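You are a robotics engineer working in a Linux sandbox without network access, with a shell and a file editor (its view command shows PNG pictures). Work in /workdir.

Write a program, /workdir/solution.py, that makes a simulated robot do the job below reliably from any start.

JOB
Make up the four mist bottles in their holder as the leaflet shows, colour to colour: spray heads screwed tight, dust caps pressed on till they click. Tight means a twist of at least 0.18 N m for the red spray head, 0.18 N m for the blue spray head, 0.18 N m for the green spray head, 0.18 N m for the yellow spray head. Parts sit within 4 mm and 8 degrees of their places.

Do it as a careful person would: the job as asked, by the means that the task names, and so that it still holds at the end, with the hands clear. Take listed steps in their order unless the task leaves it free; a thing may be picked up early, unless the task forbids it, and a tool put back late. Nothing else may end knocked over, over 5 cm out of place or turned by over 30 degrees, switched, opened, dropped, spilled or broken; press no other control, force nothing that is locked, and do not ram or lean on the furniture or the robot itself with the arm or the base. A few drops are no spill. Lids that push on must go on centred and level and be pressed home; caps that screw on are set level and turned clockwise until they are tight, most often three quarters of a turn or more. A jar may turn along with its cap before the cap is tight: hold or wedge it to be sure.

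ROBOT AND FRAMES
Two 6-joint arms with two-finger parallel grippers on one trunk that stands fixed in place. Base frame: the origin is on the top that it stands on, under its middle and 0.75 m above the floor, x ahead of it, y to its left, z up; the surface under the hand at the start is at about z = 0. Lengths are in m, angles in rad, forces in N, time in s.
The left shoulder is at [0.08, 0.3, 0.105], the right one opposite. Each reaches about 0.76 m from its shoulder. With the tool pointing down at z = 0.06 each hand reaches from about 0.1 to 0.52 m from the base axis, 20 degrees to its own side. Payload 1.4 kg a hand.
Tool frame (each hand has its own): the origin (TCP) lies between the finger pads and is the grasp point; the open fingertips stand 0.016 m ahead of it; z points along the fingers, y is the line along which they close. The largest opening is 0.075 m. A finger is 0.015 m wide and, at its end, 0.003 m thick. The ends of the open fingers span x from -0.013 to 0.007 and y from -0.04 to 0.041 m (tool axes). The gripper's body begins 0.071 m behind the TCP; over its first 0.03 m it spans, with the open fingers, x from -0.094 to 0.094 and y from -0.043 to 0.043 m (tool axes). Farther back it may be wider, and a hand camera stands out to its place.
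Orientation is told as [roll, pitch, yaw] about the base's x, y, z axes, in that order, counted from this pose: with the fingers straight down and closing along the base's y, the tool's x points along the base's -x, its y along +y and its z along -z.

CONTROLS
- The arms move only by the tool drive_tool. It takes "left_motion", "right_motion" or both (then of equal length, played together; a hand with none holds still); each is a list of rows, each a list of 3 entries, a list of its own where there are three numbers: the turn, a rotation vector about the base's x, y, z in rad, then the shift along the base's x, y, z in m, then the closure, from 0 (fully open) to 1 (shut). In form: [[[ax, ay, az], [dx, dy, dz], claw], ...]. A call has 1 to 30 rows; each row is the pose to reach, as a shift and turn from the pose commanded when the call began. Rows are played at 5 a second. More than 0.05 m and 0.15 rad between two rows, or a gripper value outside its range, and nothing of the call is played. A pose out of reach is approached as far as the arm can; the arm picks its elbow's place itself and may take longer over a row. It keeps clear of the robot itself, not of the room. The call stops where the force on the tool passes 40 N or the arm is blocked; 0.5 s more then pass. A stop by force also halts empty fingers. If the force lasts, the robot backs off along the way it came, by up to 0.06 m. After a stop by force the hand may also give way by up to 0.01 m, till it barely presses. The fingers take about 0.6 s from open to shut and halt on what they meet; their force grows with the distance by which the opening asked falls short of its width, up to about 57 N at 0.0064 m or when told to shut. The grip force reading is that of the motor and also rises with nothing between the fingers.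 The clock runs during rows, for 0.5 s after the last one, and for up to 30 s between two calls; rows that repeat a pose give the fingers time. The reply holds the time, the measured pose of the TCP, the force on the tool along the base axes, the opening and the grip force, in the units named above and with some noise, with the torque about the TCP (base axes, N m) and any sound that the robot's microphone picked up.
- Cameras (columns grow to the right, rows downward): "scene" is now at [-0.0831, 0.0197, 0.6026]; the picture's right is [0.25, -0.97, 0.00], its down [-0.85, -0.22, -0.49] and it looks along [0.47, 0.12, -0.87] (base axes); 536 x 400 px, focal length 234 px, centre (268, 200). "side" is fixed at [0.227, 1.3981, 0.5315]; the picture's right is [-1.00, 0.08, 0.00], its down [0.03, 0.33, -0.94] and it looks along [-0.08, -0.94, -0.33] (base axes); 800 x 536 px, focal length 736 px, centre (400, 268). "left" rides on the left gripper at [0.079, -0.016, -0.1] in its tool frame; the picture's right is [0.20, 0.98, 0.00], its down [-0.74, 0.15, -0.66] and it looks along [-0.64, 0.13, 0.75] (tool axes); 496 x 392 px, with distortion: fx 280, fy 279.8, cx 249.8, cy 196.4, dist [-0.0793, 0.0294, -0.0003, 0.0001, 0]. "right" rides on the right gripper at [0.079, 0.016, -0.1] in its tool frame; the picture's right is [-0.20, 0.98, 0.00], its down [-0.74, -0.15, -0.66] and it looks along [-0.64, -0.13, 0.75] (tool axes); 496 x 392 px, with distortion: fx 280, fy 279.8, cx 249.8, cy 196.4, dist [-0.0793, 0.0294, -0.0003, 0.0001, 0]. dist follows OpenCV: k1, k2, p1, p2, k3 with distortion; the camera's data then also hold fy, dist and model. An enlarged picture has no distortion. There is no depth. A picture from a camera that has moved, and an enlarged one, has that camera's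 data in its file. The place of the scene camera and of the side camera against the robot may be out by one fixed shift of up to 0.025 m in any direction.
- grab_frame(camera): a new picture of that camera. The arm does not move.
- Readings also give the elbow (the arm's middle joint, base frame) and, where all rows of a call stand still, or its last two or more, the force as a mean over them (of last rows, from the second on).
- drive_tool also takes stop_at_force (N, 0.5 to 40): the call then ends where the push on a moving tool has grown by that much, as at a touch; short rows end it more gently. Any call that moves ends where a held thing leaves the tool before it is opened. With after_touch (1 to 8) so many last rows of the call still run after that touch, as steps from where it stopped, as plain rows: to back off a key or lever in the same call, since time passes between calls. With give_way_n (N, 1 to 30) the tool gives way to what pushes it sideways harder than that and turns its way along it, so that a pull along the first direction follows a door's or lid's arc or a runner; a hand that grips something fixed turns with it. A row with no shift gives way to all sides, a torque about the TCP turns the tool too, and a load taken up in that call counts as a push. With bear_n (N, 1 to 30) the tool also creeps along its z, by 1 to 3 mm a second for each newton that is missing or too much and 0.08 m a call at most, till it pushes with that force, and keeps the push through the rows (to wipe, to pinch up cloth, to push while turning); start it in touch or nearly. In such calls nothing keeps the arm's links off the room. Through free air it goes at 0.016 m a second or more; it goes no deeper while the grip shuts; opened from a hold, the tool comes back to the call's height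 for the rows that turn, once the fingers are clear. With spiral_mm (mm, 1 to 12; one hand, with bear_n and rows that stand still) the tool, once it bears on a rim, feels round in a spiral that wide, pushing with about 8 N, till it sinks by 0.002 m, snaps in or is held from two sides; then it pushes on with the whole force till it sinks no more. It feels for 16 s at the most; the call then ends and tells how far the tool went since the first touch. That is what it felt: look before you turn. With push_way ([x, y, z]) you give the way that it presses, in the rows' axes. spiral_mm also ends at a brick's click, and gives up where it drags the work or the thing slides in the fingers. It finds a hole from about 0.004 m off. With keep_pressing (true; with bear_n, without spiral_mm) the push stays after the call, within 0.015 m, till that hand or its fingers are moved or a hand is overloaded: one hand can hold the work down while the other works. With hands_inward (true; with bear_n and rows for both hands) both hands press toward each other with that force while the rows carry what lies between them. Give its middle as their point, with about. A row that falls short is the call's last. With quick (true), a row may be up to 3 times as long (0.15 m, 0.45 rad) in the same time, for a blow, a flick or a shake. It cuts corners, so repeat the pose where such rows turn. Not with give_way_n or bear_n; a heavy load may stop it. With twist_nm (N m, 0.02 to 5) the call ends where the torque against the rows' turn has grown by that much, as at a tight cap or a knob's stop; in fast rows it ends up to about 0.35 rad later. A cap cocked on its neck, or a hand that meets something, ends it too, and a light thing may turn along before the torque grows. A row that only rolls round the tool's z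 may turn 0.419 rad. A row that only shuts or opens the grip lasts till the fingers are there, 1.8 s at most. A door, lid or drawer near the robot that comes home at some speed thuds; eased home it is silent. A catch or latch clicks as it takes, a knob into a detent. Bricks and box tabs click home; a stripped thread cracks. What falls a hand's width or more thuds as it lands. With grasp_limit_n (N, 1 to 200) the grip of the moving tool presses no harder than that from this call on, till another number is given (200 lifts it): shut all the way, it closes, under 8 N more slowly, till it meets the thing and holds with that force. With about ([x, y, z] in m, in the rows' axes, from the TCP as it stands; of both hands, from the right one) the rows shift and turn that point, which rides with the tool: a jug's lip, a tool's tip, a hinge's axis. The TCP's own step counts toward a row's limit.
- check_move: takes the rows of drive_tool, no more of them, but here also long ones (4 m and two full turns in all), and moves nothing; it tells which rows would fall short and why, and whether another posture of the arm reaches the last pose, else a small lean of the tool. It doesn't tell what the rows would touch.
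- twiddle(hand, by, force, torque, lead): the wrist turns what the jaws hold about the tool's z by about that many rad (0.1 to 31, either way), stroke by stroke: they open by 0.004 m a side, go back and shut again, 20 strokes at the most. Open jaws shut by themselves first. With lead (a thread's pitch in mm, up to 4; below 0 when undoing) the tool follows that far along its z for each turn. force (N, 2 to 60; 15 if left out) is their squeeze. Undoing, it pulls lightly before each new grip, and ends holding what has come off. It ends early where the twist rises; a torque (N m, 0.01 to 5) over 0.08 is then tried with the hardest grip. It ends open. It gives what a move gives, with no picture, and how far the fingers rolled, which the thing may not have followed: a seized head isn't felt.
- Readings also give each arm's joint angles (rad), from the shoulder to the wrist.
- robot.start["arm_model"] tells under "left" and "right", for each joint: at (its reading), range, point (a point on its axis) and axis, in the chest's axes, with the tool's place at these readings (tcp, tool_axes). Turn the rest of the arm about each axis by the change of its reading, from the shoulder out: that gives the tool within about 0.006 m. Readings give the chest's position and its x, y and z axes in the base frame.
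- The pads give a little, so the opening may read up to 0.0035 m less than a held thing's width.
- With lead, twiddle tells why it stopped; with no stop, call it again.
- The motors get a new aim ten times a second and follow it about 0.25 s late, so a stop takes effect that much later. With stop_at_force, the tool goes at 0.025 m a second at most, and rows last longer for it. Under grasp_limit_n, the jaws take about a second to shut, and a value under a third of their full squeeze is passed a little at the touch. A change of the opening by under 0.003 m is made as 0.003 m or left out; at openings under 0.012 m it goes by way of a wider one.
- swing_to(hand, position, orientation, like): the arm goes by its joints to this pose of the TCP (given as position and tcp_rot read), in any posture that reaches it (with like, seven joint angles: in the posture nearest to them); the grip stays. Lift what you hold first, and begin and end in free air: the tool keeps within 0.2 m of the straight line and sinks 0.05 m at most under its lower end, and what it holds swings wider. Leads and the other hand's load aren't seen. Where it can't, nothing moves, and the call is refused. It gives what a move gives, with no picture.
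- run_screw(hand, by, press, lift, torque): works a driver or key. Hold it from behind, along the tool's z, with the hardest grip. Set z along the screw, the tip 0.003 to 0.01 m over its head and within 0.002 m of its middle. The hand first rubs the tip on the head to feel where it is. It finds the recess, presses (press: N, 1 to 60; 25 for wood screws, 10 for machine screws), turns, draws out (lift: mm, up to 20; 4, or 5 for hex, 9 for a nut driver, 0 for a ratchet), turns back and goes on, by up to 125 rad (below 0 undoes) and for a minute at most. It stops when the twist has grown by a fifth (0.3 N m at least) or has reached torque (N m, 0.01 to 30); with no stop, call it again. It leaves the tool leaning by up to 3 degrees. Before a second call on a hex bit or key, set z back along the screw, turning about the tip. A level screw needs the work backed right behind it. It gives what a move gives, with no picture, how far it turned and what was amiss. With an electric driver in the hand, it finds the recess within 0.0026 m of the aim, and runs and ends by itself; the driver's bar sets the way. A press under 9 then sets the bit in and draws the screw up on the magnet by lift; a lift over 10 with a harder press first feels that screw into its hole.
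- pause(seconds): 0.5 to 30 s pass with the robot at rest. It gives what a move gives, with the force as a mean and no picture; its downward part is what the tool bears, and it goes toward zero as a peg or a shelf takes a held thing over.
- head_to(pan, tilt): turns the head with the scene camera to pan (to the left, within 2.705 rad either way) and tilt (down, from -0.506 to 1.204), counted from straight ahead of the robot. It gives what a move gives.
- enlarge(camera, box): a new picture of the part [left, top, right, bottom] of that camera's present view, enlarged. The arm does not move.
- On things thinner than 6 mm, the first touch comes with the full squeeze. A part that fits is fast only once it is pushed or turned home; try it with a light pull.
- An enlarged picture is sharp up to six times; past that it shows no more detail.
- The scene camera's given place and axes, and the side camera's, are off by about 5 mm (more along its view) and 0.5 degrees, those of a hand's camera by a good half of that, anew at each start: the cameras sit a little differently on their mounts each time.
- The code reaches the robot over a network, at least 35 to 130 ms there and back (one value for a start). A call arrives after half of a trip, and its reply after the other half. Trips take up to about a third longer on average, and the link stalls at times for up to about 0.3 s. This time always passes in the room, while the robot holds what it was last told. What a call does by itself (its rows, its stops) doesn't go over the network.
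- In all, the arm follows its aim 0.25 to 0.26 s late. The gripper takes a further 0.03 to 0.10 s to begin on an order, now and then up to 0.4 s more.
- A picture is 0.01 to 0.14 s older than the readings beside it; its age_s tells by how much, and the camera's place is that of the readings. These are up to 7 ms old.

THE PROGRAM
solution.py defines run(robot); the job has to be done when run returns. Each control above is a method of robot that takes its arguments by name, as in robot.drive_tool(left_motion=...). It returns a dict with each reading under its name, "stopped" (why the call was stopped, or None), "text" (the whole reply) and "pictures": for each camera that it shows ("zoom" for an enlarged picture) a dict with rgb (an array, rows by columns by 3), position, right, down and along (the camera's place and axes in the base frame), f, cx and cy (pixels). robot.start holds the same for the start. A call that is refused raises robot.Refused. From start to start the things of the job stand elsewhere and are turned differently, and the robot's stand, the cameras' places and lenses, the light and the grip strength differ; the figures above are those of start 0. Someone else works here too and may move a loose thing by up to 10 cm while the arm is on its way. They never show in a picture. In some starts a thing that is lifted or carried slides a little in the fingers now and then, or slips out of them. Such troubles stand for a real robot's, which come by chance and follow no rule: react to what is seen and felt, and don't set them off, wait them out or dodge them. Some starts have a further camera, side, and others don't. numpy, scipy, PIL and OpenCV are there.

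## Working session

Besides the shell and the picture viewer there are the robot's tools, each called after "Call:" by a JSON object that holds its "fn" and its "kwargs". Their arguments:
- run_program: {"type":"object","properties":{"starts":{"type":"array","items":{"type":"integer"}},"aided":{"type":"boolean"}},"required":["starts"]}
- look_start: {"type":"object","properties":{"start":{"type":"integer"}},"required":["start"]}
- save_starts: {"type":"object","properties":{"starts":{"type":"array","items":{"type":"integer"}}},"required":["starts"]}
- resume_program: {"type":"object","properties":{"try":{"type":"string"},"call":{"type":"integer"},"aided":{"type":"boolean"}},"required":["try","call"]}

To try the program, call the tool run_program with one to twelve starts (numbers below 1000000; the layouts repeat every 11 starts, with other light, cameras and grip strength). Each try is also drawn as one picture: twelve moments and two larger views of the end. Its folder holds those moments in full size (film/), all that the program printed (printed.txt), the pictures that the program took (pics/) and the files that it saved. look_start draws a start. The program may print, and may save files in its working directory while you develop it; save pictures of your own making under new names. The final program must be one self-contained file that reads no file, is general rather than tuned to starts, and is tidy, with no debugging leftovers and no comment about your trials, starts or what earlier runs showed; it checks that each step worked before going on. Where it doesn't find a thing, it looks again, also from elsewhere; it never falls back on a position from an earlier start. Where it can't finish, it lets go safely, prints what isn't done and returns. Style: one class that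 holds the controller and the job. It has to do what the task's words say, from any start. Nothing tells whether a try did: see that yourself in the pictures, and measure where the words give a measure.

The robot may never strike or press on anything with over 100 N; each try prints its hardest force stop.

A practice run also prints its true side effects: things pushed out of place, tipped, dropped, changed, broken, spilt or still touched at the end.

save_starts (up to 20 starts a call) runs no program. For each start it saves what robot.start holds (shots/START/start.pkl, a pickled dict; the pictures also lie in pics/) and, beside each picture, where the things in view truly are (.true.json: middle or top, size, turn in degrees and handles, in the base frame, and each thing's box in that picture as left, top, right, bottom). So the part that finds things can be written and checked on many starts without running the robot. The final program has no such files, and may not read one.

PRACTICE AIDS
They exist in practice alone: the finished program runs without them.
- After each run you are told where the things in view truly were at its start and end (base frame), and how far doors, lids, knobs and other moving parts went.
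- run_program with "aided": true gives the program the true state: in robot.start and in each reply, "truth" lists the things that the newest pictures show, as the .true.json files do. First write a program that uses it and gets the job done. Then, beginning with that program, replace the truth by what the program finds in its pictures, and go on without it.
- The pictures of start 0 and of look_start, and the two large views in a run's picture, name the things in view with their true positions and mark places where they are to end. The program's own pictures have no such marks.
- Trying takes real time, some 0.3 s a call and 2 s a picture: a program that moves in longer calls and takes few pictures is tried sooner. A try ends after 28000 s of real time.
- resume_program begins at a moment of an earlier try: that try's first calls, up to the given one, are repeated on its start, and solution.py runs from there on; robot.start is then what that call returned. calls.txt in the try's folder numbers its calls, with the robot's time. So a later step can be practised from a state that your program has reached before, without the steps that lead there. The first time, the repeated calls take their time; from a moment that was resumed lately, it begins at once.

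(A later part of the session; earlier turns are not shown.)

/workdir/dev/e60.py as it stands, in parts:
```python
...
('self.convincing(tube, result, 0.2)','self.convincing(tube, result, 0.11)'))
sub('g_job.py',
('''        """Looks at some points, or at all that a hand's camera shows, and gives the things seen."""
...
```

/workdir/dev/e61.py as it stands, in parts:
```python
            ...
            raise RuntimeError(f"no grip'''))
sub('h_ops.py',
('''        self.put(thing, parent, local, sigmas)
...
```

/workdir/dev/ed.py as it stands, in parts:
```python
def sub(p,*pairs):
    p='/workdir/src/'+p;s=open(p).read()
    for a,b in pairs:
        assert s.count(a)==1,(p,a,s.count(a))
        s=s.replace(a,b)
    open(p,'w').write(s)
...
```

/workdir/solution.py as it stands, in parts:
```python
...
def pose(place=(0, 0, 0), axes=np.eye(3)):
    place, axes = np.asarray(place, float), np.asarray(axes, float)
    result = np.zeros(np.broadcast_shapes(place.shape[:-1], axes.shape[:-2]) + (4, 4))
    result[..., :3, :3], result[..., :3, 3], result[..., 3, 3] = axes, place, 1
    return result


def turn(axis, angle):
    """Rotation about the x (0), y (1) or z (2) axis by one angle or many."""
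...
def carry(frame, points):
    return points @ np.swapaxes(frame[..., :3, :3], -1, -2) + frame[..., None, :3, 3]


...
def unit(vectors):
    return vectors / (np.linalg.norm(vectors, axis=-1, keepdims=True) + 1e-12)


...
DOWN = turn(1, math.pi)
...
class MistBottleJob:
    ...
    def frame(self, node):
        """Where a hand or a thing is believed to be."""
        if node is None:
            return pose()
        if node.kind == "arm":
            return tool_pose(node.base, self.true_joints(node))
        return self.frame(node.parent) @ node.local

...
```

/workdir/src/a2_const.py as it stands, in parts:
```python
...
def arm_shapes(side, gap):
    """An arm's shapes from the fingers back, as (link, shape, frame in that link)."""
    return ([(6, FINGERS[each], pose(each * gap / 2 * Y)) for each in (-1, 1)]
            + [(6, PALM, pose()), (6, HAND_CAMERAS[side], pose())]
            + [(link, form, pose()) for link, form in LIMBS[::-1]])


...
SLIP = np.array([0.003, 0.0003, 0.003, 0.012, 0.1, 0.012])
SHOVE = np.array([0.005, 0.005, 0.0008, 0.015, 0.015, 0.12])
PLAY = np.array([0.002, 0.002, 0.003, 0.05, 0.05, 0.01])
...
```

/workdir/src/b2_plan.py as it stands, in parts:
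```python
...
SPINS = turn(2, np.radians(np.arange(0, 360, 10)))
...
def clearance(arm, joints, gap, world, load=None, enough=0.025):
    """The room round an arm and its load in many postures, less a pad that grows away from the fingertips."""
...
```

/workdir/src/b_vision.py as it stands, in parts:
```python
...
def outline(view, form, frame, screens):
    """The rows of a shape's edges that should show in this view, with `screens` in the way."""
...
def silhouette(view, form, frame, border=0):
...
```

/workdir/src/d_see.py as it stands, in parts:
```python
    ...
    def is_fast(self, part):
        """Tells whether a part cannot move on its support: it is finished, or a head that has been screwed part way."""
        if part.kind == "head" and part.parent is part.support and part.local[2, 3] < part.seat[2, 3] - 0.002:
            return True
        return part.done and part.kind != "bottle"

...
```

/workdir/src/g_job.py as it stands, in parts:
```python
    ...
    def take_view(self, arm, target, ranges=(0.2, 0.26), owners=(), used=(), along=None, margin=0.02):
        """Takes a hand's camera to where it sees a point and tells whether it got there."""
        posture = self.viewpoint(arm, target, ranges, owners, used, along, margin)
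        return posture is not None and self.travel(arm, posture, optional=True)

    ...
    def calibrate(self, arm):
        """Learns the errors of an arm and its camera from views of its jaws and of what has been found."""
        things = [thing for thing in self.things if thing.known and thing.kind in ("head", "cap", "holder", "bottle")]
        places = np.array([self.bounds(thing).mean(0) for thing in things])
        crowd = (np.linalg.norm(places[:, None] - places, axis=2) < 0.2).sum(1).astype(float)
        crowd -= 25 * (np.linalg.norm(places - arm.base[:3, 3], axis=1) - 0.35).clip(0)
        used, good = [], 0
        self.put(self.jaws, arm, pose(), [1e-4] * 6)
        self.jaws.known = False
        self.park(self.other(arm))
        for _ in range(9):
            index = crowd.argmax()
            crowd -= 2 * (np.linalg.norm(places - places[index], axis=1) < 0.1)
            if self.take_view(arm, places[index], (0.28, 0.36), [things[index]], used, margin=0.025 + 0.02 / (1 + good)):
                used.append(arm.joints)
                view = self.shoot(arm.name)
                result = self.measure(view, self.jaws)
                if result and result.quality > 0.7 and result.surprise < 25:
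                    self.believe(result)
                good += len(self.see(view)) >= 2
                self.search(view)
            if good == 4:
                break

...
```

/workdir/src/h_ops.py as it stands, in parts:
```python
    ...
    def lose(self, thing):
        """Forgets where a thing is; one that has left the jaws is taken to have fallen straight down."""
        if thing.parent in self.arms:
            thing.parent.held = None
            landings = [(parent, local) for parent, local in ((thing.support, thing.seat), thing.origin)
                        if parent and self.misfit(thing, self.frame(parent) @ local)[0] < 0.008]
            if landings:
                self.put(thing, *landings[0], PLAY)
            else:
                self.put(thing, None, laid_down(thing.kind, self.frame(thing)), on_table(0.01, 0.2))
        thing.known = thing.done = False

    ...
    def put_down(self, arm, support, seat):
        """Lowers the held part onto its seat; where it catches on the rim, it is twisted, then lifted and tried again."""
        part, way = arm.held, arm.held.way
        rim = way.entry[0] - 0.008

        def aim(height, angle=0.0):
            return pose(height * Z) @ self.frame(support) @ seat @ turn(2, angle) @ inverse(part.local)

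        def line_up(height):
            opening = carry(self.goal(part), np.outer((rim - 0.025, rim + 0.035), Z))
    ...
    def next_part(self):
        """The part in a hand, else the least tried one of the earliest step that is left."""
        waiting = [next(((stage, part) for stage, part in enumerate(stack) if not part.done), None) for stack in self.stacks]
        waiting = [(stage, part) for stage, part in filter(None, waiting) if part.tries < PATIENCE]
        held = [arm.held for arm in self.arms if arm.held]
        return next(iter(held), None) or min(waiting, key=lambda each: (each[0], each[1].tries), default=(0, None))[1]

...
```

```bash
cd /workdir/src; awk 'length>120{print FILENAME":"FNR": "$0}' [a-f]*.py; cat ../dev/ed.py; sed -n 1,25p z_log.py
```

```text
a2_const.py:59: TIPPED = {kind: [pose(), *(turn(2, angle) @ tip @ turn(2, -angle) for tip in tips for angle in np.arange(10) * math.tau / 10)]
b2_plan.py:48:                     widths=(0.046, 0.046), force=20, entry=(0.043,), drop=0.0005, snug=0.006, slack=0.015, lean=0.07, sure=0.0015),
b2_plan.py:50:                   widths=(0.0098, 0.0098), force=15, entry=(0.125, 0.02), drop=0.002, snug=0.008, slack=0.008, lean=0.1, sure=0.002),
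b2_plan.py:52:                   widths=(0.03, 0.03), force=20, entry=(0.028, 0.011), drop=0.001, snug=0.0045, slack=0.0085, lean=0.25, sure=0.001),
b2_plan.py:54:                  widths=(0.0232, 0.0232), force=20, entry=(0.03,), drop=0.001, snug=0.0085, slack=0.0085, lean=0.25, sure=0.001),
b2_plan.py:68:     "head": [style((0.009,), (-0.001, 0, 0.0095), range(-155, 156, 10), 85, 0.042, 0.035, 0.035, widths=(0.03, 0.03), force=20),
b2_plan.py:70:     "cap": [style((0.015,), (-0.001, 0, 0.0095), range(-145, 146, 10), 90, 0.035, 0.035, 0.035, widths=(0.0233, 0.0233), force=20),
b2_plan.py:127:                    for link, form, offset in arm_shapes(arm.side, arm.gap) if link > 1 for piece in form.solids], axis=0)
b_vision.py:97:             probes = carry(frame, points + np.where(marked[:, None], 3.5 * side * edges[:, 12:15] + 0.0005 * edges[:, 6:9],
b_vision.py:154:     clarity = np.where((middle >= before) & (middle > after), 1 - np.exp(-(middle / view.grain[tones.astype(int)]) ** 2), 0)
b_vision.py:213:     information, evidence = information[:6, :6] - np.outer(share, information[6, :6]), evidence[:6] - share * evidence[6]
d_see.py:94:         return SLIP if thing.parent in self.arms else 0 * PLAY if self.is_fast(thing) else PLAY if thing.parent else SHOVE
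d_see.py:219:                     explained |= silhouette(view, thing.form, self.frame(thing), border)[tuple(patch.astype(int).T[::-1])]
e_plan.py:26:             merits[some] *= np.interp(clearance(arm, joints[some], gap, shunned, enough=0.002), (-0.012, 0.002), (0.1, 1))
e_plan.py:33:         """Merits, from 0 (impossible) to `most`, of tool poses that are reached from above, or better from behind too."""
e_plan.py:169:         cameras = (pose(target) @ SPINS[::2, None, None, None] @ turn(1, np.array([0.15, 0.5, 0.85, 1.2]))[:, None, None]
def sub(p,*pairs):
    p='/workdir/src/'+p;s=open(p).read()
    for a,b in pairs:
        assert s.count(a)==1,(p,a,s.count(a))
        s=s.replace(a,b)
    open(p,'w').write(s)
def cut(p,a,b,new):
    p='/workdir/src/'+p;s=open(p).read();i=s.index(a);j=s.index(b,i+1) if b else len(s)
    open(p,'w').write(s[:i]+new+s[j:])


# ================================================================ DEV LOGGING
import os, time, pickle, traceback, json
import ctypes
    for _n in ('openblas_set_num_threads', 'openblas_set_num_threads64_', 'scipy_openblas_set_num_threads64_', 'scipy_openblas_set_num_threads'):
        try: getattr(ctypes.CDLL(_p), _n)(1)
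        except Exception: pass
cv2.setNumThreads(1)
np.set_printoptions(precision=1, suppress=True, linewidth=200)
_L = Record(f=open('log.txt', 'w'), depth=0, n=0, t=0.0, fits=[], truth=None, robot=None)
os.makedirs('ov', exist_ok=True); os.makedirs('ck', exist_ok=True)
def say(*a): print(f'[{getattr(_L.robot, "_n", 0)} {_L.t:.0f}s]', ' ' * _L.depth, *a, file=_L.f, flush=True)
def _short(a):
    if isinstance(a, Record): return getattr(a, 'name', '?')
    if isinstance(a, (list, tuple)) and a and isinstance(a[0], Record): return '[' + ','.join(map(_short, a)) + ']'
    if isinstance(a, np.ndarray): return str(a[:3, 3] * 1e3) if a.shape == (4, 4) else str(np.round(a, 2).tolist()) if a.size <= 6 else '.'
    if isinstance(a, float): return f'{a:.4g}'
    return str(a)[:60] if isinstance(a, (str, int, bool, type(None))) else '.'
def _wrap(name, after=None):
    if not hasattr(MistBottleJob, name): return
    f = getattr(MistBottleJob, name)
    def g(self, *a, **k):
        say(name, *map(_short, a)); _L.depth += 1; t0 = time.process_time()
```

```bash
cd /workdir/src; sed -n 36,75p b2_plan.py; echo ...; sed -n 122,130p b2_plan.py; echo ...; sed -n 95,100p b_vision.py; sed -n 152,156p b_vision.py; sed -n 211,214p b_vision.py; echo ...; sed -n 92,95p d_see.py; sed -n 214,221p d_see.py; echo ...; sed -n 18,42p e_plan.py; sed -n 166,173p e_plan.py
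```

```text
def endwise(length, depth):
    """Grips on the two ends of a lying part."""
    grips = pose(length / 2 * Z) @ turn(0, np.radians([-90, 90])) @ pose(-depth * Z)
    return Record(grips=grips, dislike=np.zeros(2), opening=length + 0.014, back=0.035, lift=0.035,
                  centred=length / 2 * Z + 0.008 * AROUND[::8], widths=(length, length), force=15)


# A carried part is lined up at the `entry` heights over its seat until its place is known within `sure`.
# It is lowered to `drop` over the seat and let go once it is within `snug`, in the end within `slack`,
# and no more than `lean` off the upright.
STYLES = {
    "bottle": style((0.09, 0.07), (-0.004, 0, 0.003), range(-110, 111, 10), 25, 0.075, 0.075, 0.065,
                    widths=(0.046, 0.046), force=20, entry=(0.043,), drop=0.0005, snug=0.006, slack=0.015, lean=0.07, sure=0.0015),
    "tube": style((0.1295,), (0.0005, 0, 0.0105), range(-60, 101, 10), 45, 0.03, 0.055, 0.138, deeper=0.003,
                  widths=(0.0098, 0.0098), force=15, entry=(0.125, 0.02), drop=0.002, snug=0.008, slack=0.008, lean=0.1, sure=0.002),
    "head": style((0.009,), (-0.002, 0, 0.008), range(-130, 131, 10), 85, 0.05, 0.055, 0.06,
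                  widths=(0.03, 0.03), force=20, entry=(0.028, 0.011), drop=0.001, snug=0.0045, slack=0.0085, lean=0.25, sure=0.001),
    "cap": style((0.017,), (-0.002, 0, 0.009), range(-130, 131, 10), 80, 0.044, 0.055, 0.06,
                 widths=(0.0232, 0.0232), force=20, entry=(0.03,), drop=0.001, snug=0.0085, slack=0.0085, lean=0.25, sure=0.001),
    "screw": style((0.0105,), (-0.003, 0, 0.008), range(0, 51, 5), 0, 0.046, 0.045, 0.01, widths=(0.03, 0.03)),
    "press": style((0.03,), (0.004, 0, 0.0154), range(0, 61, 10), 15, 0.0, 0.02, 0.03),
}
# These grips need less room.  They only serve to take a part to a better place on the table.
SPARE_STYLES = {
    "bottle": [style((0.095, 0.05), (-0.002, 0, 0.007), range(-110, 111, 10), 25, 0.062, 0.04, 0.035,
                     widths=(0.046, 0.046), force=20),
               style((0.129,), (-0.001, 0, 0.0105), range(-110, 111, 10), 25, 0.04, 0.03, 0.025,
                     widths=(0.022, 0.022), force=20)],
    "tube": [style((0.125,), (0, 0, 0.0095), range(-130, 131, 10), 90, 0.026, 0.035, 0.035,
                   widths=(0.0098, 0.0098), force=15),
             style((0.09, 0.06), (0, 0, 0.0105), range(-130, 131, 10), 90, 0.022, 0.035, 0.035,
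                   widths=(0.005, 0.005), force=15)],
    "head": [style((0.009,), (-0.001, 0, 0.0095), range(-155, 156, 10), 85, 0.042, 0.035, 0.035, widths=(0.03, 0.03), force=20),
             endwise(0.0438, 0.0125), askew(0.013, 0.01, (-45, -25, 25, 45), 0.06, (0.018, 0.05))],
    "cap": [style((0.015,), (-0.001, 0, 0.0095), range(-145, 146, 10), 90, 0.035, 0.035, 0.035, widths=(0.0233, 0.0233), force=20),
            endwise(0.03, 0.009), askew(0.015, 0.009, (-55, -25, 25, 55), 0.048, (0.0233, 0.038))],
}
SEATS = {"bottle": pose(0.005 * Z), "tube": pose(0.019 * Z), "head": pose(0.129 * Z), "cap": pose(0.02 * Z)}
HEAD_HOME, CAP_HOME = 0.12, 0.0187    # heights on the bottle and on the head when screwed and pressed home

...

def lowest(arm, joints):
    """The height of the lowest point of the forearm and the hand in many postures."""
    frames = link_frames(arm.base, joints)
    return np.min([carry(frames[:, link] @ offset, piece.corners)[..., 2].min(1)
                   for link, form, offset in arm_shapes(arm.side, arm.gap) if link > 1 for piece in form.solids], axis=0)


def joint_line(start, end, step=0.04):
...
    if len(screens):
        for side in (-0.001, 0.001):
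            probes = carry(frame, points + np.where(marked[:, None], 3.5 * side * edges[:, 12:15] + 0.0005 * edges[:, 6:9],
                                                    side * across + 0.004 * unit(eye - points)))
            shown &= pierce(screens, view.pose[:3, 3], probes).min(1) > 1
    return edges[shown]
    before, middle, after = strength[:, :-2], strength[:, 1:-1], strength[:, 2:]
    offsets = steps[2:-2] + (after - before) / np.maximum(2 * (2 * middle - before - after), 1e-6)
    clarity = np.where((middle >= before) & (middle > after), 1 - np.exp(-(middle / view.grain[tones.astype(int)]) ** 2), 0)
    appeal = clarity * middle ** 0.5 * np.exp(-2 * (offsets / reach[:, None]) ** 2)
    pick = np.arange(len(pixels)), appeal.argmax(1)
    share = information[:6, 6] / information[6, 6]
    good = clarity * np.exp(-0.5 * (misses / (2 * noise)) ** 2)
    information, evidence = information[:6, :6] - np.outer(share, information[6, :6]), evidence[:6] - share * evidence[6]
    nod = lever(-0.12 * frame[:3, 2])[:, 3:] @ unit(np.cross(frame[:3, 2], frame[:3, 3] - view.pose[:3, 3]))
...

    def leeway(self, thing):
        return SLIP if thing.parent in self.arms else 0 * PLAY if self.is_fast(thing) else PLAY if thing.parent else SHOVE

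        for patch in blobs(view, colour, 5):
            explained = np.zeros(len(patch), bool)
            for thing in self.things:
                if thing.known and thing.colour == colour:
                    border = 2 + 0.004 * view.f / np.linalg.norm(self.frame(thing)[:3, 3] - view.pose[:3, 3])
                    explained |= silhouette(view, thing.form, self.frame(thing), border)[tuple(patch.astype(int).T[::-1])]
            patch, spots = patch[~explained], []
            for height in (0.014, 0.07) if explained.mean() < 0.7 else ():
...
        """How well, from 0 to 1, an arm fits at tool poses with some room to spare."""
        joints, spare = solve_joints(arm.base, tools), spare - self.in_work.daring
        merits = np.clip((self.room(arm, joints) - 0.03) / 0.12, 0, 1)
        alive, shunned = np.flatnonzero(merits), obstacles(SHUNNED[arm.side])
        for some in np.array_split(alive, len(alive) // 400 + 1) if len(alive) else ():
            room = clearance(arm, joints[some], gap, world, enough=0.007 + spare)
            merits[some] = np.clip((room - spare) / 0.007, 0, merits[some])
            some = some[merits[some] > 0]
            merits[some] *= np.interp(clearance(arm, joints[some], gap, shunned, enough=0.002), (-0.012, 0.002), (0.1, 1))
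            merits[some] *= 1 - 0.04 * abs(joints[some, 4:]).sum(1)
            for posture in arm.barred:
                merits[some] *= np.clip(abs(joints[some] - posture).max(1) / 0.4, 0.2, 1) ** 2
        return merits

    def rate(self, arm, tools, way, world, most=1.0):
        """Merits, from 0 (impossible) to `most`, of tool poses that are reached from above, or better from behind too."""
        merits = np.where((abs(tools[..., 2, 1]) < 0.55) & (tools[..., 2, 2] < 0.7), most, 0.0).ravel()
        flat, fair = tools.reshape(-1, 4, 4), 0.5 * (way.lift > 0.02)
        for back, lift, spare, least in ((0, 1, 0.004, 0), (0, 0, 0.001, 0), (0, 0.5, 0.001, 0),
                                         (1, 0, 0.004, fair), (0.5, 0, 0.001, fair)):
            alive = merits > least
            stage = pose(lift * way.lift * Z) @ flat[alive] @ pose(-back * way.back * Z)
            merits[alive] = np.clip(self.ease(arm, stage, way.opening, world, spare), least, merits[alive])
        return merits.reshape(tools.shape[:-2])


    def viewpoint(self, arm, target, ranges, owners, used, along, margin):
        """A posture, unlike the used ones, in which the hand's camera sees a point, best from along an axis."""
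        cameras = (pose(target) @ SPINS[::2, None, None, None] @ turn(1, np.array([0.15, 0.5, 0.85, 1.2]))[:, None, None]
                   @ DOWN @ SPINS[::3, None] @ pose(-np.outer(ranges, Z)) @ turn(0, -0.2)).reshape(-1, 4, 4)
        joints = solve_joints(arm.base, cameras @ inverse(CAMERA_MOUNTS[arm.name]))
        eyes, joints = (each[self.room(arm, joints) > 0.15] for each in (cameras[:, :3, 3], joints))
        planes = np.concatenate([form.planes @ inverse(frame) for other, form, frame in self.bodies()
```

```bash
cd /workdir/dev; cp -r ../src src_bak7; cat > /tmp/e1.py <<'EOF'
from ed import *
sub('a2_const.py',('''TIPPED = {kind: [pose(), *(turn(2, angle) @ tip @ turn(2, -angle) for tip in tips for angle in np.arange(10) * math.tau / 10)]
''','''TIPPED = {kind: [pose()] + [turn(2, angle) @ tip @ turn(2, -angle)
                            for tip in tips for angle in np.arange(10) * math.tau / 10]
'''))
sub('b2_plan.py',
('''widths=(0.046, 0.046), force=20, entry=(0.043,), drop=0.0005, snug=0.006, slack=0.015, lean=0.07, sure=0.0015),''',
'''widths=(0.046, 0.046), force=20,
                    entry=(0.043,), drop=0.0005, snug=0.006, slack=0.015, lean=0.07, sure=0.0015),'''),
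('''widths=(0.0098, 0.0098), force=15, entry=(0.125, 0.02), drop''','''widths=(0.0098, 0.0098), force=15,
                  entry=(0.125, 0.02), drop'''),
('''widths=(0.03, 0.03), force=20, entry=(0.028''','''widths=(0.03, 0.03), force=20,
                  entry=(0.028'''),
('''widths=(0.0232, 0.0232), force=20, entry=(0.03,)''','''widths=(0.0232, 0.0232), force=20,
                 entry=(0.03,)'''),
('''85, 0.042, 0.035, 0.035, widths=(0.03, 0.03), force=20),''','''85, 0.042, 0.035, 0.035,
                   widths=(0.03, 0.03), force=20),'''),
('''90, 0.035, 0.035, 0.035, widths=(0.0233, 0.0233), force=20),''','''90, 0.035, 0.035, 0.035,
                  widths=(0.0233, 0.0233), force=20),'''),
('''                   for link, form, offset in arm_shapes(arm.side, arm.gap) if link > 1 for piece in form.solids], axis=0)''',
'''                   for link, form, offset in arm_shapes(arm.side, arm.gap) if link > 1
                   for piece in form.solids], axis=0)'''))
sub('b_vision.py',
('''            probes = carry(frame, points + np.where(marked[:, None], 3.5 * side * edges[:, 12:15] + 0.0005 * edges[:, 6:9],
                                                    side * across + 0.004 * unit(eye - points)))
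''','''            on_face = 3.5 * side * edges[:, 12:15] + 0.0005 * edges[:, 6:9]
            in_front = side * across + 0.004 * unit(eye - points)
            probes = carry(frame, points + np.where(marked[:, None], on_face, in_front))
'''),
('''    clarity = np.where((middle >= before) & (middle > after), 1 - np.exp(-(middle / view.grain[tones.astype(int)]) ** 2), 0)
''','''    peaks = (middle >= before) & (middle > after)
    clarity = np.where(peaks, 1 - np.exp(-(middle / view.grain[tones.astype(int)]) ** 2), 0)
'''),
('''    information, evidence = information[:6, :6] - np.outer(share, information[6, :6]), evidence[:6] - share * evidence[6]
''','''    information = information[:6, :6] - np.outer(share, information[6, :6])
    evidence = evidence[:6] - share * evidence[6]
'''))
sub('d_see.py',
('''        return SLIP if thing.parent in self.arms else 0 * PLAY if self.is_fast(thing) else PLAY if thing.parent else SHOVE
''','''        if thing.parent in self.arms:
            return SLIP
        return 0 * PLAY if self.is_fast(thing) else PLAY if thing.parent else SHOVE
'''),
('''                    explained |= silhouette(view, thing.form, self.frame(thing), border)[tuple(patch.astype(int).T[::-1])]
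''','''                    outline = silhouette(view, thing.form, self.frame(thing), border)
                    explained |= outline[tuple(patch.astype(int).T[::-1])]
'''))
sub('e_plan.py',
('''            merits[some] *= np.interp(clearance(arm, joints[some], gap, shunned, enough=0.002), (-0.012, 0.002), (0.1, 1))
''','''            room = clearance(arm, joints[some], gap, shunned, enough=0.002)
            merits[some] *= np.interp(room, (-0.012, 0.002), (0.1, 1))
'''),
('''"""Merits, from 0 (impossible) to `most`, of tool poses that are reached from above, or better from behind too."""''',
'''"""Merits, from 0 (impossible) to `most`, of tool poses reached from above, or better from behind too."""'''),
('''        cameras = (pose(target) @ SPINS[::2, None, None, None] @ turn(1, np.array([0.15, 0.5, 0.85, 1.2]))[:, None, None]
                   @ DOWN @ SPINS[::3, None] @ pose(-np.outer(ranges, Z)) @ turn(0, -0.2)).reshape(-1, 4, 4)
''','''        slants = turn(1, np.array([0.15, 0.5, 0.85, 1.2]))
        cameras = (pose(target) @ SPINS[::2, None, None, None] @ slants[:, None, None]
                   @ DOWN @ SPINS[::3, None] @ pose(-np.outer(ranges, Z)) @ turn(0, -0.2)).reshape(-1, 4, 4)
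'''))
sub('g_job.py',
('''            if self.take_view(arm, places[index], (0.28, 0.36), [things[index]], used, margin=0.025 + 0.02 / (1 + good)):
''','''            margin = 0.025 + 0.02 / (1 + good)
            if self.take_view(arm, places[index], (0.28, 0.36), [things[index]], used, margin=margin):
'''))
sub('h_ops.py',
('''where it catches on the rim, it is twisted, then lifted and tried again."""''','''if it catches on the rim, it is twisted, lifted and tried again."""'''),
('''        waiting = [next(((stage, part) for stage, part in enumerate(stack) if not part.done), None) for stack in self.stacks]
''','''        waiting = [next(((stage, part) for stage, part in enumerate(stack) if not part.done), None)
                   for stack in self.stacks]
'''))
EOF
PYTHONPATH=. python /tmp/e1.py; awk 'length>120{print FILENAME":"FNR}' ../src/[a-y]*.py; python build.py final; python -c "import ast;ast.parse(open('/workdir/solution.py').read())"; grep -n "in_work" ../src/[a-y]*.py; cat ../src/f_move.py
```

```text
2199 lines
../src/c_est.py:12:        self.in_work = self.desk = None
../src/c_est.py:50:            if self.in_work and line.startswith("heard") and ("snap" in line or "click" in line):
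../src/c_est.py:51:                self.in_work.clicked = True
../src/e_plan.py:19:        joints, spare = solve_joints(arm.base, tools), spare - self.in_work.daring
../src/h_ops.py:323:        self.in_work = part
../src/h_ops.py:353:        self.unsettle(self.in_work.support, 0.6)
    # ------------------------------------------------------------ moving

    def follow(self, arm, postures, pace=1.0, touching=False, **stops):
        """Drives through true postures and gives the reason if that was stopped.

        In free air the rows count from where the arm is, in touch from where it was last sent.
        """
        postures = np.array(postures)
        if np.isnan(postures).any():
            raise RuntimeError(f"the {arm.name} arm does not reach")
        aims = postures - self.joint_errors(arm, postures - self.joint_errors(arm, postures))
        aims = np.vstack([arm.aim if touching else arm.joints, aims])
        aims = np.vstack([joint_line(a, b, 0.02) for a, b in zip(aims, aims[1:])])
        change = np.diff(tool_pose(arm.home, aims), axis=0)
        effort = np.max([np.linalg.norm(change[:, :3, 3], axis=1) / 0.04, abs(np.diff(aims, axis=0)).max(1) / 0.14,
                         np.linalg.norm(change[:, :3, :3], axis=(1, 2)) / math.sqrt(2) / 0.125], axis=0)
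        effort = np.r_[0, np.cumsum(effort + 1e-9)] / pace
        marks = np.r_[np.linspace(0, effort[-1], math.ceil(effort[-1]) + 1), effort[-1]]
        aims = np.array([np.interp(marks, effort, column) for column in aims.T]).T
        lags = np.array(list(itertools.accumulate(
            np.diff(aims, axis=0), lambda lag, step: np.clip(lag + 4 * step, -BACKLASH, BACKLASH), initial=arm.lag)))
        for first in range(0, len(aims) - 1, 28):
            start, *poses = tool_pose(arm.home, (aims + lags - lags[0])[first:first + 29])
            rows = [[step[3:].tolist(), step[:3].tolist(), arm.claw] for step in (between(start, end) for end in poses)]
            reply = self.note(self.robot.drive_tool(**{arm.name + "_motion": rows}, **stops))
            arm.aim, arm.lag = (arm.joints, np.zeros(6)) if reply["stopped"] else (aims[-1], lags[-1])
            if reply["stopped"]:
                return reply["stopped"]
        return None

    def move(self, arm, postures, pace=1.0, touching=False):
        stopped = self.follow(arm, postures, pace, touching)
        if stopped:
            raise RuntimeError(stopped)

    def travel(self, arm, goal, optional=False):
        """Goes round everything to a posture and tells whether there was a way."""
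        postures = [] if np.isnan(goal).any() else self.route(arm, goal)
        if not len(postures) and not optional:
            raise RuntimeError(f"the {arm.name} arm finds no clear way")
        for posture in postures:
            self.move(arm, [posture])
            if np.linalg.norm(between(self.frame(arm), tool_pose(arm.base, posture))[:3]) > 0.03:
                raise RuntimeError(f"the {arm.name} arm fell short")
        return len(postures) > 0

    def slide(self, arm, goal, pace=0.5, touching=False):
        """Takes the tool to a pose in a straight line."""
        start = self.frame(arm)
        step = between(start, goal)
        count = math.ceil(max(np.linalg.norm(step[:3]) / 0.012, np.linalg.norm(step[3:]) / 0.1, 1))
        poses = np.array([nudged(start, step * (index + 1) / count) for index in range(count)])
        self.move(arm, solve_joints(arm.base, poses), pace, touching)

    def settle(self, arm, goal, within=0.0007, rounds=4):
        """Slides to a pose and works off what the soft joints leave, but does not force its way."""
        before = np.zeros(3)
        for round_ in range(rounds):
            shift, spin = between(self.frame(arm), goal).reshape(2, 3)
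            if np.linalg.norm(shift) < within and np.linalg.norm(spin) < 0.013 + 10 * within:
                break
            if round_ > 1 and shift @ unit(before) > max(0.005, 0.7 * np.linalg.norm(before)):
                arm.barred += [] if arm.held else [solve_joints(arm.base, goal)]
                raise RuntimeError(f"the {arm.name} hand is blocked")
            self.slide(arm, goal, 0.4)
            before = shift

    def pushing(self, arm, tools, force):
        """Postures to aim for so that the soft arm presses down at these poses."""
        joints = solve_joints(arm.base, tools)
        return np.array([posture - force * jacobian(frames, frames[6, :3, 3])[2] / STIFFNESS
                         for posture, frames in zip(joints, link_frames(arm.base, joints))])

    def set_jaws(self, arm, gap, force=20):
        if gap == 0 or abs(arm.gap - gap) > 0.002:
            arm.claw = float(np.clip(1 - gap / 0.075, 0, 1))
            self.note(self.robot.drive_tool(**{arm.name + "_motion": [[[0, 0, 0], [0, 0, 0], arm.claw]]},
                                            grasp_limit_n=force))

    def park(self, arm, swing=0.0):
        posture = PARK + np.r_[swing * arm.side, np.zeros(5)]
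        if abs(self.true_joints(arm) - posture).max() > 0.15:
            self.travel(arm, posture)

    def other(self, arm):
        return self.arms[arm is self.arms[0]]

    def reach(self, arm, tool):
        """Takes a hand to a pose, with the other one out of the way."""
        self.park(self.other(arm))
        self.travel(arm, solve_joints(arm.base, tool))
        arm.retreat = tool

    def withdraw(self, arm):
        """Goes straight back to the last pose that was clear of the work."""
        tool, arm.retreat = arm.retreat, None
        if tool is not None:
            self.settle(arm, tool, 0.005, rounds=2)
```

Call:
{"fn": "run_program", "kwargs": {"starts": [118,119,120,121,122]}}

```text
start 118: the program ran to its end; ended at 2146 s after 1504 calls; force stops 0; side effects: none; picture: runs/054_start118/film.png
truly, at the start (base frame, m): bottle holder middle [0.282, -0.13, 0.02], turned -90.0 degrees; red mist bottle middle [0.426, -0.15, 0.068], turned 36.0 degrees; dip tube middle [0.309, -0.407, 0.077], turned -75.0 degrees; blue mist bottle middle [0.385, 0.135, 0.068], turned -85.0 degrees; dip tube middle [0.321, -0.453, 0.077], turned -75.0 degrees; green mist bottle middle [0.203, 0.188, 0.068], turned 53.0 degrees; dip tube middle [0.334, -0.5, 0.077], turned -75.0 degrees; yellow mist bottle middle [0.183, -0.132, 0.068], turned 96.0 degrees; dip tube middle [0.346, -0.546, 0.077], turned -75.0 degrees; red spray head middle [0.021, -0.569, 0.013], turned 132.0 degrees; red dust cap middle [0.54, -0.465, 0.012], turned 17.0 degrees; blue spray head middle [0.418, -0.283, 0.013], turned 117.0 degrees; blue dust cap middle [0.429, -0.221, 0.012], turned -145.0 degrees; green spray head middle [0.178, -0.202, 0.013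], turned -102.0 degrees; green dust cap middle [0.315, -0.667, 0.012], turned 25.0 degrees; yellow spray head middle [0.185, -0.592, 0.013], turned -93.0 degrees
truly, at the end (base frame, m): bottle holder middle [0.284, -0.13, 0.02], turned -90.0 degrees; red mist bottle middle [0.285, -0.017, 0.073], turned 6.0 degrees; dip tube middle [0.285, -0.242, 0.09], turned -110.0 degrees; blue mist bottle middle [0.283, -0.091, 0.073], turned 163.0 degrees; dip tube middle [0.283, -0.091, 0.09], turned -71.0 degrees; green mist bottle middle [0.285, -0.166, 0.073], turned -74.0 degrees; dip tube middle [0.286, -0.166, 0.09], turned -107.0 degrees; yellow mist bottle middle [0.285, -0.242, 0.073], turned 31.0 degrees; dip tube middle [0.286, -0.018, 0.09], turned -46.0 degrees; red spray head middle [0.285, -0.017, 0.147], turned -57.0 degrees; red dust cap middle [0.285, -0.017, 0.16], turned -31.0 degrees; blue spray head middle [0.283, -0.091, 0.147], turned -45.0 degrees; blue dust cap middle [0.283, -0.091, 0.16], turned 110.0 degrees; green spray head middle [0.285, -0.166, 0.147], turned -116.0 degrees; green dust cap middle [0.285, -0.166, 0.159], turned 93.0 degrees; yellow spray head middle [0.285, -0.242, 0.147], turned -78.0 degrees
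All four bottles are made up.

start 119: the program ran to its end; ended at 2149 s after 1502 calls; force stops 0; side effects: none; picture: runs/054_start119/film.png
truly, at the start (base frame, m): bottle holder middle [0.185, 0.505, 0.02], turned 175.0 degrees; red mist bottle middle [0.397, 0.55, 0.068], turned -145.0 degrees; dip tube middle [0.393, 0.106, 0.077], turned -89.0 degrees; blue mist bottle middle [0.293, 0.72, 0.068], turned -133.0 degrees; dip tube middle [0.394, 0.058, 0.077], turned -89.0 degrees; green mist bottle middle [0.211, 0.871, 0.068], turned 95.0 degrees; dip tube middle [0.395, 0.01, 0.077], turned -89.0 degrees; yellow mist bottle middle [0.087, 0.663, 0.068], turned 98.0 degrees; dip tube middle [0.396, -0.038, 0.077], turned -89.0 degrees; red spray head middle [0.232, 0.391, 0.013], turned -43.0 degrees; red dust cap middle [0.313, 0.345, 0.012], turned -156.0 degrees; blue spray head middle [0.167, -0.108, 0.013], turned -123.0 degrees; blue dust cap middle [0.169, 0.088, 0.012], turned -107.0 degrees; green spray head middle [0.362, 0.323, 0.013], turned 179.0 degrees; green dust cap middle [0.253, -0.003, 0.012], turned 51.0 degrees; yellow spray head middle [0.212, 0.198, 0.013], turned -80.0 degrees
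truly, at the end (base frame, m): bottle holder middle [0.183, 0.508, 0.02], turned 174.0 degrees; red mist bottle middle [0.297, 0.497, 0.073], turned 148.0 degrees; blue mist bottle middle [0.22, 0.505, 0.073], turned 125.0 degrees; green mist bottle middle [0.146, 0.514, 0.073], turned -42.0 degrees; dip tube middle [0.146, 0.514, 0.09], turned -55.0 degrees; yellow mist bottle middle [0.068, 0.52, 0.073], turned 48.0 degrees; dip tube middle [0.297, 0.497, 0.09], turned -80.0 degrees; red spray head middle [0.297, 0.497, 0.147], turned 55.0 degrees; red dust cap middle [0.297, 0.497, 0.159], turned 169.0 degrees; blue spray head middle [0.22, 0.505, 0.147], turned 42.0 degrees; blue dust cap middle [0.22, 0.505, 0.159], turned 51.0 degrees; green spray head middle [0.146, 0.514, 0.147], turned 23.0 degrees; green dust cap middle [0.146, 0.514, 0.159], turned -170.0 degrees; yellow dust cap middle [0.068, 0.52, 0.159], turned -150.0 degrees
All four bottles are made up.

start 120: the program ran to its end; ended at 3235 s after 2304 calls; force stops 0; side effects: none; picture: runs/054_start120/film.png
truly, at the start (base frame, m): bottle holder middle [0.286, 0.22, 0.02], turned -29.0 degrees; red mist bottle middle [0.524, 0.554, 0.068], turned -59.0 degrees; dip tube middle [0.269, -0.036, 0.077], turned -150.0 degrees; blue mist bottle middle [0.584, 0.412, 0.068], turned 35.0 degrees; dip tube middle [0.228, -0.06, 0.077], turned -150.0 degrees; green mist bottle middle [0.643, 0.582, 0.068], turned -65.0 degrees; dip tube middle [0.186, -0.085, 0.077], turned -150.0 degrees; yellow mist bottle middle [0.501, 0.272, 0.068], turned 123.0 degrees; dip tube middle [0.145, -0.109, 0.077], turned -150.0 degrees; red spray head middle [0.281, -0.198,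 0.013], turned -39.0 degrees; red dust cap middle [0.035, 0.103, 0.012], turned 168.0 degrees; blue spray head middle [0.018, -0.158, 0.013], turned 130.0 degrees; blue dust cap middle [0.099, 0.122, 0.012], turned 127.0 degrees; green spray head middle [0.054, -0.085, 0.013], turned 56.0 degrees; green dust cap middle [0.32, -0.107, 0.012], turned -88.0 degrees; yellow spray head middle [0.132, 0.184, 0.013], turned -172.0 degrees
truly, at the end (base frame, m): bottle holder middle [0.284, 0.245, 0.02], turned -37.0 degrees; red mist bottle middle [0.193, 0.312, 0.073], turned 39.0 degrees; dip tube middle [0.255, 0.265, 0.09], turned 101.0 degrees; blue mist bottle middle [0.255, 0.266, 0.073], turned -92.0 degrees; dip tube middle [0.193, 0.313, 0.09], turned -16.0 degrees; green mist bottle middle [0.315, 0.221, 0.073], turned 142.0 degrees; dip tube middle [0.316, 0.221, 0.09], turned 168.0 degrees; yellow mist bottle middle [0.376, 0.176, 0.073], turned 32.0 degrees; dip tube middle [0.377, 0.177, 0.09], turned -168.0 degrees; red spray head middle [0.193, 0.312, 0.147], turned -112.0 degrees; red dust cap middle [0.035, 0.103, 0.012], turned 168.0 degrees; blue spray head middle [0.255, 0.266, 0.147], turned -20.0 degrees; blue dust cap middle [0.255, 0.266, 0.159], turned 151.0 degrees; green spray head middle [0.315, 0.221, 0.147], turned -8.0 degrees; green dust cap middle [0.315, 0.221, 0.159], turned 120.0 degrees; yellow spray head middle [0.376, 0.176, 0.147], turned -41.0 degrees
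Not done: red spray head of the red bottle, red dust cap of the red bottle

start 121: the program ran to its end; ended at 2194 s after 1544 calls; force stops 0; side effects: none; picture: runs/054_start121/film.png
truly, at the start (base frame, m): bottle holder middle [0.321, 0.141, 0.02], turned -90.0 degrees; red mist bottle middle [0.12, 0.133, 0.068], turned -8.0 degrees; dip tube middle [0.404, -0.169, 0.077], turned -65.0 degrees; blue mist bottle middle [0.16, 0.603, 0.068], turned 49.0 degrees; dip tube middle [0.425, -0.212, 0.077], turned -65.0 degrees; green mist bottle middle [0.121, 0.4, 0.068], turned -137.0 degrees; dip tube middle [0.445, -0.256, 0.077], turned -65.0 degrees; yellow mist bottle middle [0.209, 0.262, 0.068], turned 36.0 degrees; dip tube middle [0.465, -0.299, 0.077], turned -65.0 degrees; red spray head middle [0.423, -0.023, 0.013], turned 131.0 degrees; red dust cap middle [0.244, -0.393, 0.012], turned 89.0 degrees; blue spray head middle [0.143, -0.389, 0.013], turned -119.0 degrees; blue dust cap middle [0.319, -0.331, 0.012], turned -140.0 degrees; green spray head middle [0.194, 0.025, 0.013], turned -9.0 degrees; green dust cap middle [0.26, -0.063, 0.012], turned 169.0 degrees; yellow spray head middle [0.161, -0.124, 0.013], turned 70.0 degrees
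truly, at the end (base frame, m): bottle holder middle [0.326, 0.14, 0.02], turned -91.0 degrees; red mist bottle middle [0.329, 0.255, 0.073], turned -38.0 degrees; dip tube middle [0.327, 0.102, 0.09], turned -81.0 degrees; blue mist bottle middle [0.327, 0.179, 0.073], turned -147.0 degrees; dip tube middle [0.329, 0.256, 0.09], turned -140.0 degrees; green mist bottle middle [0.326, 0.102, 0.073], turned 23.0 degrees; dip tube middle [0.328, 0.178, 0.09], turned -130.0 degrees; yellow mist bottle middle [0.326, 0.025, 0.073], turned -55.0 degrees; red spray head middle [0.329, 0.255, 0.147], turned -83.0 degrees; red dust cap middle [0.329, 0.255, 0.159], turned 131.0 degrees; blue spray head middle [0.327, 0.179, 0.147], turned 3.0 degrees; blue dust cap middle [0.327, 0.179, 0.159], turned 20.0 degrees; green spray head middle [0.326, 0.102, 0.147], turned -46.0 degrees; green dust cap middle [0.326, 0.102, 0.159], turned 114.0 degrees; yellow spray head middle [0.326, 0.025, 0.147], turned 17.0 degrees; yellow dust cap middle [0.326, 0.025, 0.159], turned 70.0 degrees
All four bottles are made up.

start 122: the program ran to its end; ended at 2520 s after 1781 calls; force stops 3, the hardest at 40 N; side effects: none; picture: runs/054_start122/film.png
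truly, at the start (base frame, m): bottle holder middle [0.282, -0.167, 0.02], turned 10.0 degrees; red mist bottle middle [0.159, -0.062, 0.068], turned -15.0 degrees; dip tube middle [0.369, -0.389, 0.077], turned -87.0 degrees; blue mist bottle middle [0.251, 0.257, 0.068], turned 1.0 degrees; dip tube middle [0.372, -0.437, 0.077], turned -87.0 degrees; green mist bottle middle [0.378, 0.07, 0.068], turned 14.0 degrees; dip tube middle [0.375, -0.485, 0.077], turned -87.0 degrees; yellow mist bottle middle [0.247, 0.167, 0.068], turned 8.0 degrees; dip tube middle [0.378, -0.533, 0.077], turned -87.0 degrees; red spray head middle [0.281, -0.479, 0.013], turned 87.0 degrees; red dust cap middle [0.281, -0.546, 0.012], turned 173.0 degrees; blue spray head middle [0.077, -0.587, 0.013], turned -102.0 degrees; blue dust cap middle [0.272, -0.65, 0.012], turned -162.0 degrees; green spray head middle [0.236, -0.294, 0.013], turned -119.0 degrees; green dust cap middle [0.229, -0.383, 0.012], turned -112.0 degrees; yellow spray head middle [0.498, -0.497, 0.013], turned -48.0 degrees
truly, at the end (base frame, m): bottle holder middle [0.283, -0.164, 0.02], turned 9.0 degrees; red mist bottle middle [0.17, -0.18, 0.073], turned -135.0 degrees; dip tube middle [0.322, -0.158, 0.09], turned -79.0 degrees; blue mist bottle middle [0.246, -0.168, 0.073], turned -172.0 degrees; dip tube middle [0.171, -0.18, 0.09], turned 109.0 degrees; green mist bottle middle [0.321, -0.157, 0.073], turned -123.0 degrees; yellow mist bottle middle [0.397, -0.146, 0.073], turned -118.0 degrees; dip tube middle [0.398, -0.146, 0.09], turned -75.0 degrees; red spray head middle [0.17, -0.18, 0.147], turned -156.0 degrees; red dust cap middle [0.17, -0.18, 0.159], turned 11.0 degrees; blue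 spray head middle [0.246, -0.168, 0.147], turned 10.0 degrees; blue dust cap middle [0.246, -0.168, 0.159], turned 172.0 degrees; green spray head middle [0.321, -0.157, 0.147], turned -12.0 degrees; green dust cap middle [0.322, -0.158, 0.16], turned 43.0 degrees; yellow spray head middle [0.397, -0.146, 0.147], turned 3.0 degrees; yellow dust cap middle [0.397, -0.146, 0.159], turned 18.0 degrees
All four bottles are made up.
```

```bash
cd /workdir/runs/054_start120; ls; wc -l calls.txt; cut -c1-260 calls.txt | sed -n '1,3p'; grep -n -i -E "torque|stopp|block|refus" calls.txt | cut -c1-250 | head -60
```

```text
calls.txt
film
film.png
pics
printed.txt
solution.py
2304 calls.txt
1 4.8 s drive_tool
2 9.6 s drive_tool
3 11.2 s head_to
```

View /workdir/runs/054_start120/film.png

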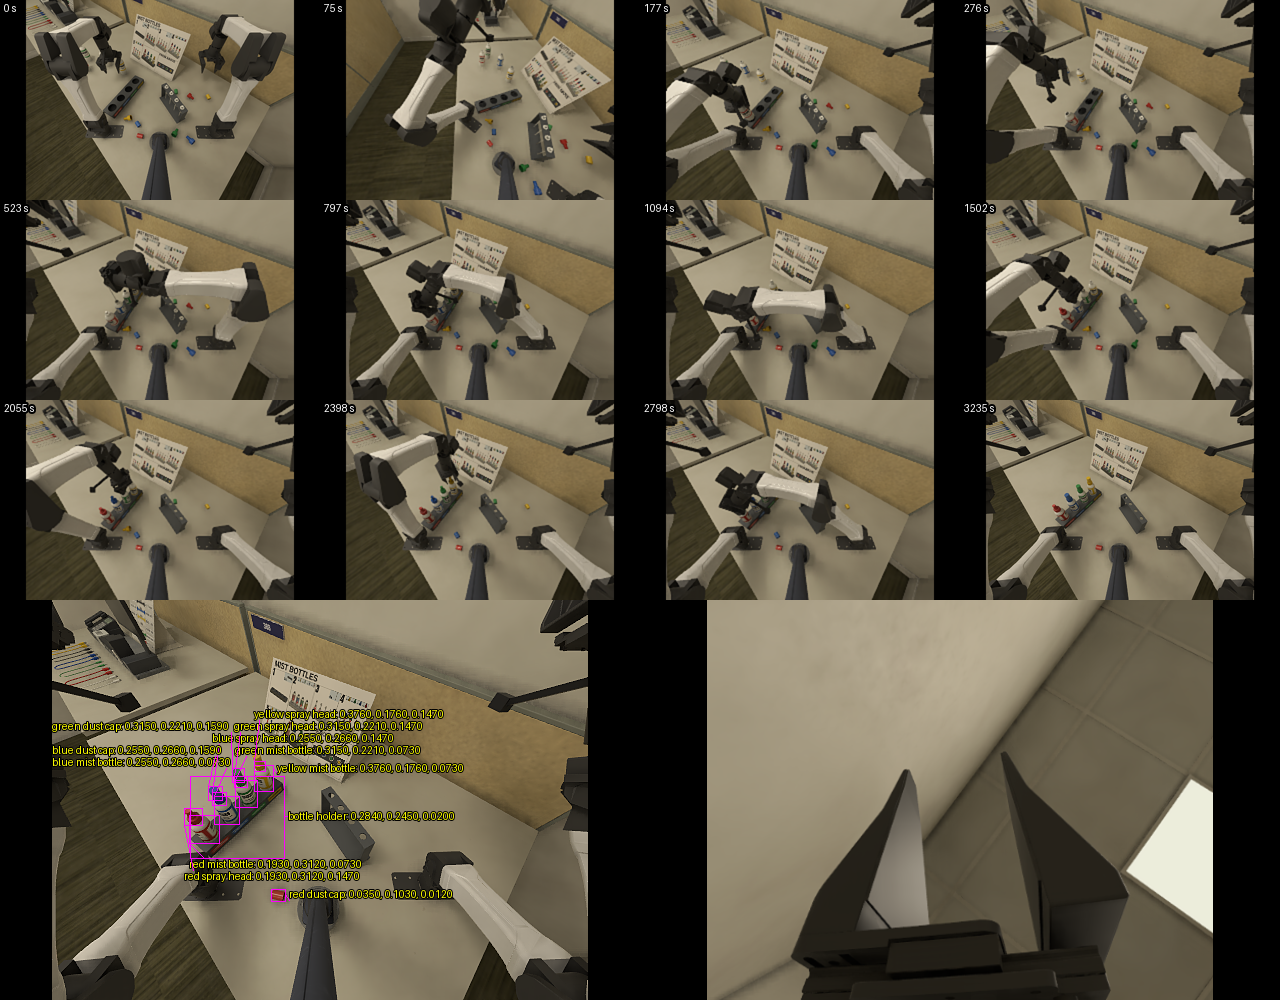

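```bash
cd /workdir/runs; for d in 054_*; do echo $d $(stat -c '%y' $d/solution.py | cut -c12-19) $(ls -tr $d/pics | head -1 | xargs -I{} stat -c '%y' $d/pics/{} | cut -c12-19) $(ls -t $d/pics | head -1 | xargs -I{} stat -c '%y' $d/pics/{} | cut -c12-19) $(ls $d/pics/*.png | wc -l); done; for d in 049_start10[78] 047_start9[67]; do echo $d $(stat -c '%y' $d/solution.py | cut -c12-19) $(ls -tr $d/pics | head -1 | xargs -I{} stat -c '%y' $d/pics/{} | cut -c12-19) $(ls -t $d/pics | head -1 | xargs -I{} stat -c '%y' $d/pics/{} | cut -c12-19) $(ls $d/pics/*.png | wc -l); done; ls 054_start120/pics | sed -n '1,8p'; df -h /workdir | tail -1; cat 054_start120/printed.txt; stat -c '%y' /workdir/solution.py
```

```text
054_start118 08:28:03 00:00:00 00:00:00 307
054_start119 08:28:02 00:00:00 00:00:00 315
054_start120 08:28:07 00:00:00 00:00:00 389
054_start121 08:28:00 00:00:00 00:00:00 297
054_start122 08:28:40 00:00:00 00:00:00 349
049_start107 06:01:52 00:00:00 00:00:00 351
049_start108 06:01:34 00:00:00 00:00:00 331
047_start96 04:41:40 00:00:00 00:00:00 302
047_start97 04:41:39 00:00:00 00:00:00 300
000_left.json
000_left.png
000_right.json
000_right.png
000_scene.json
000_scene.png
000_side.json
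000_side.png
/dev/vda        252G   12G   70G  14% /
Not done: red spray head of the red bottle, red dust cap of the red bottle
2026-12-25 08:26:21.404944713 +0000
```

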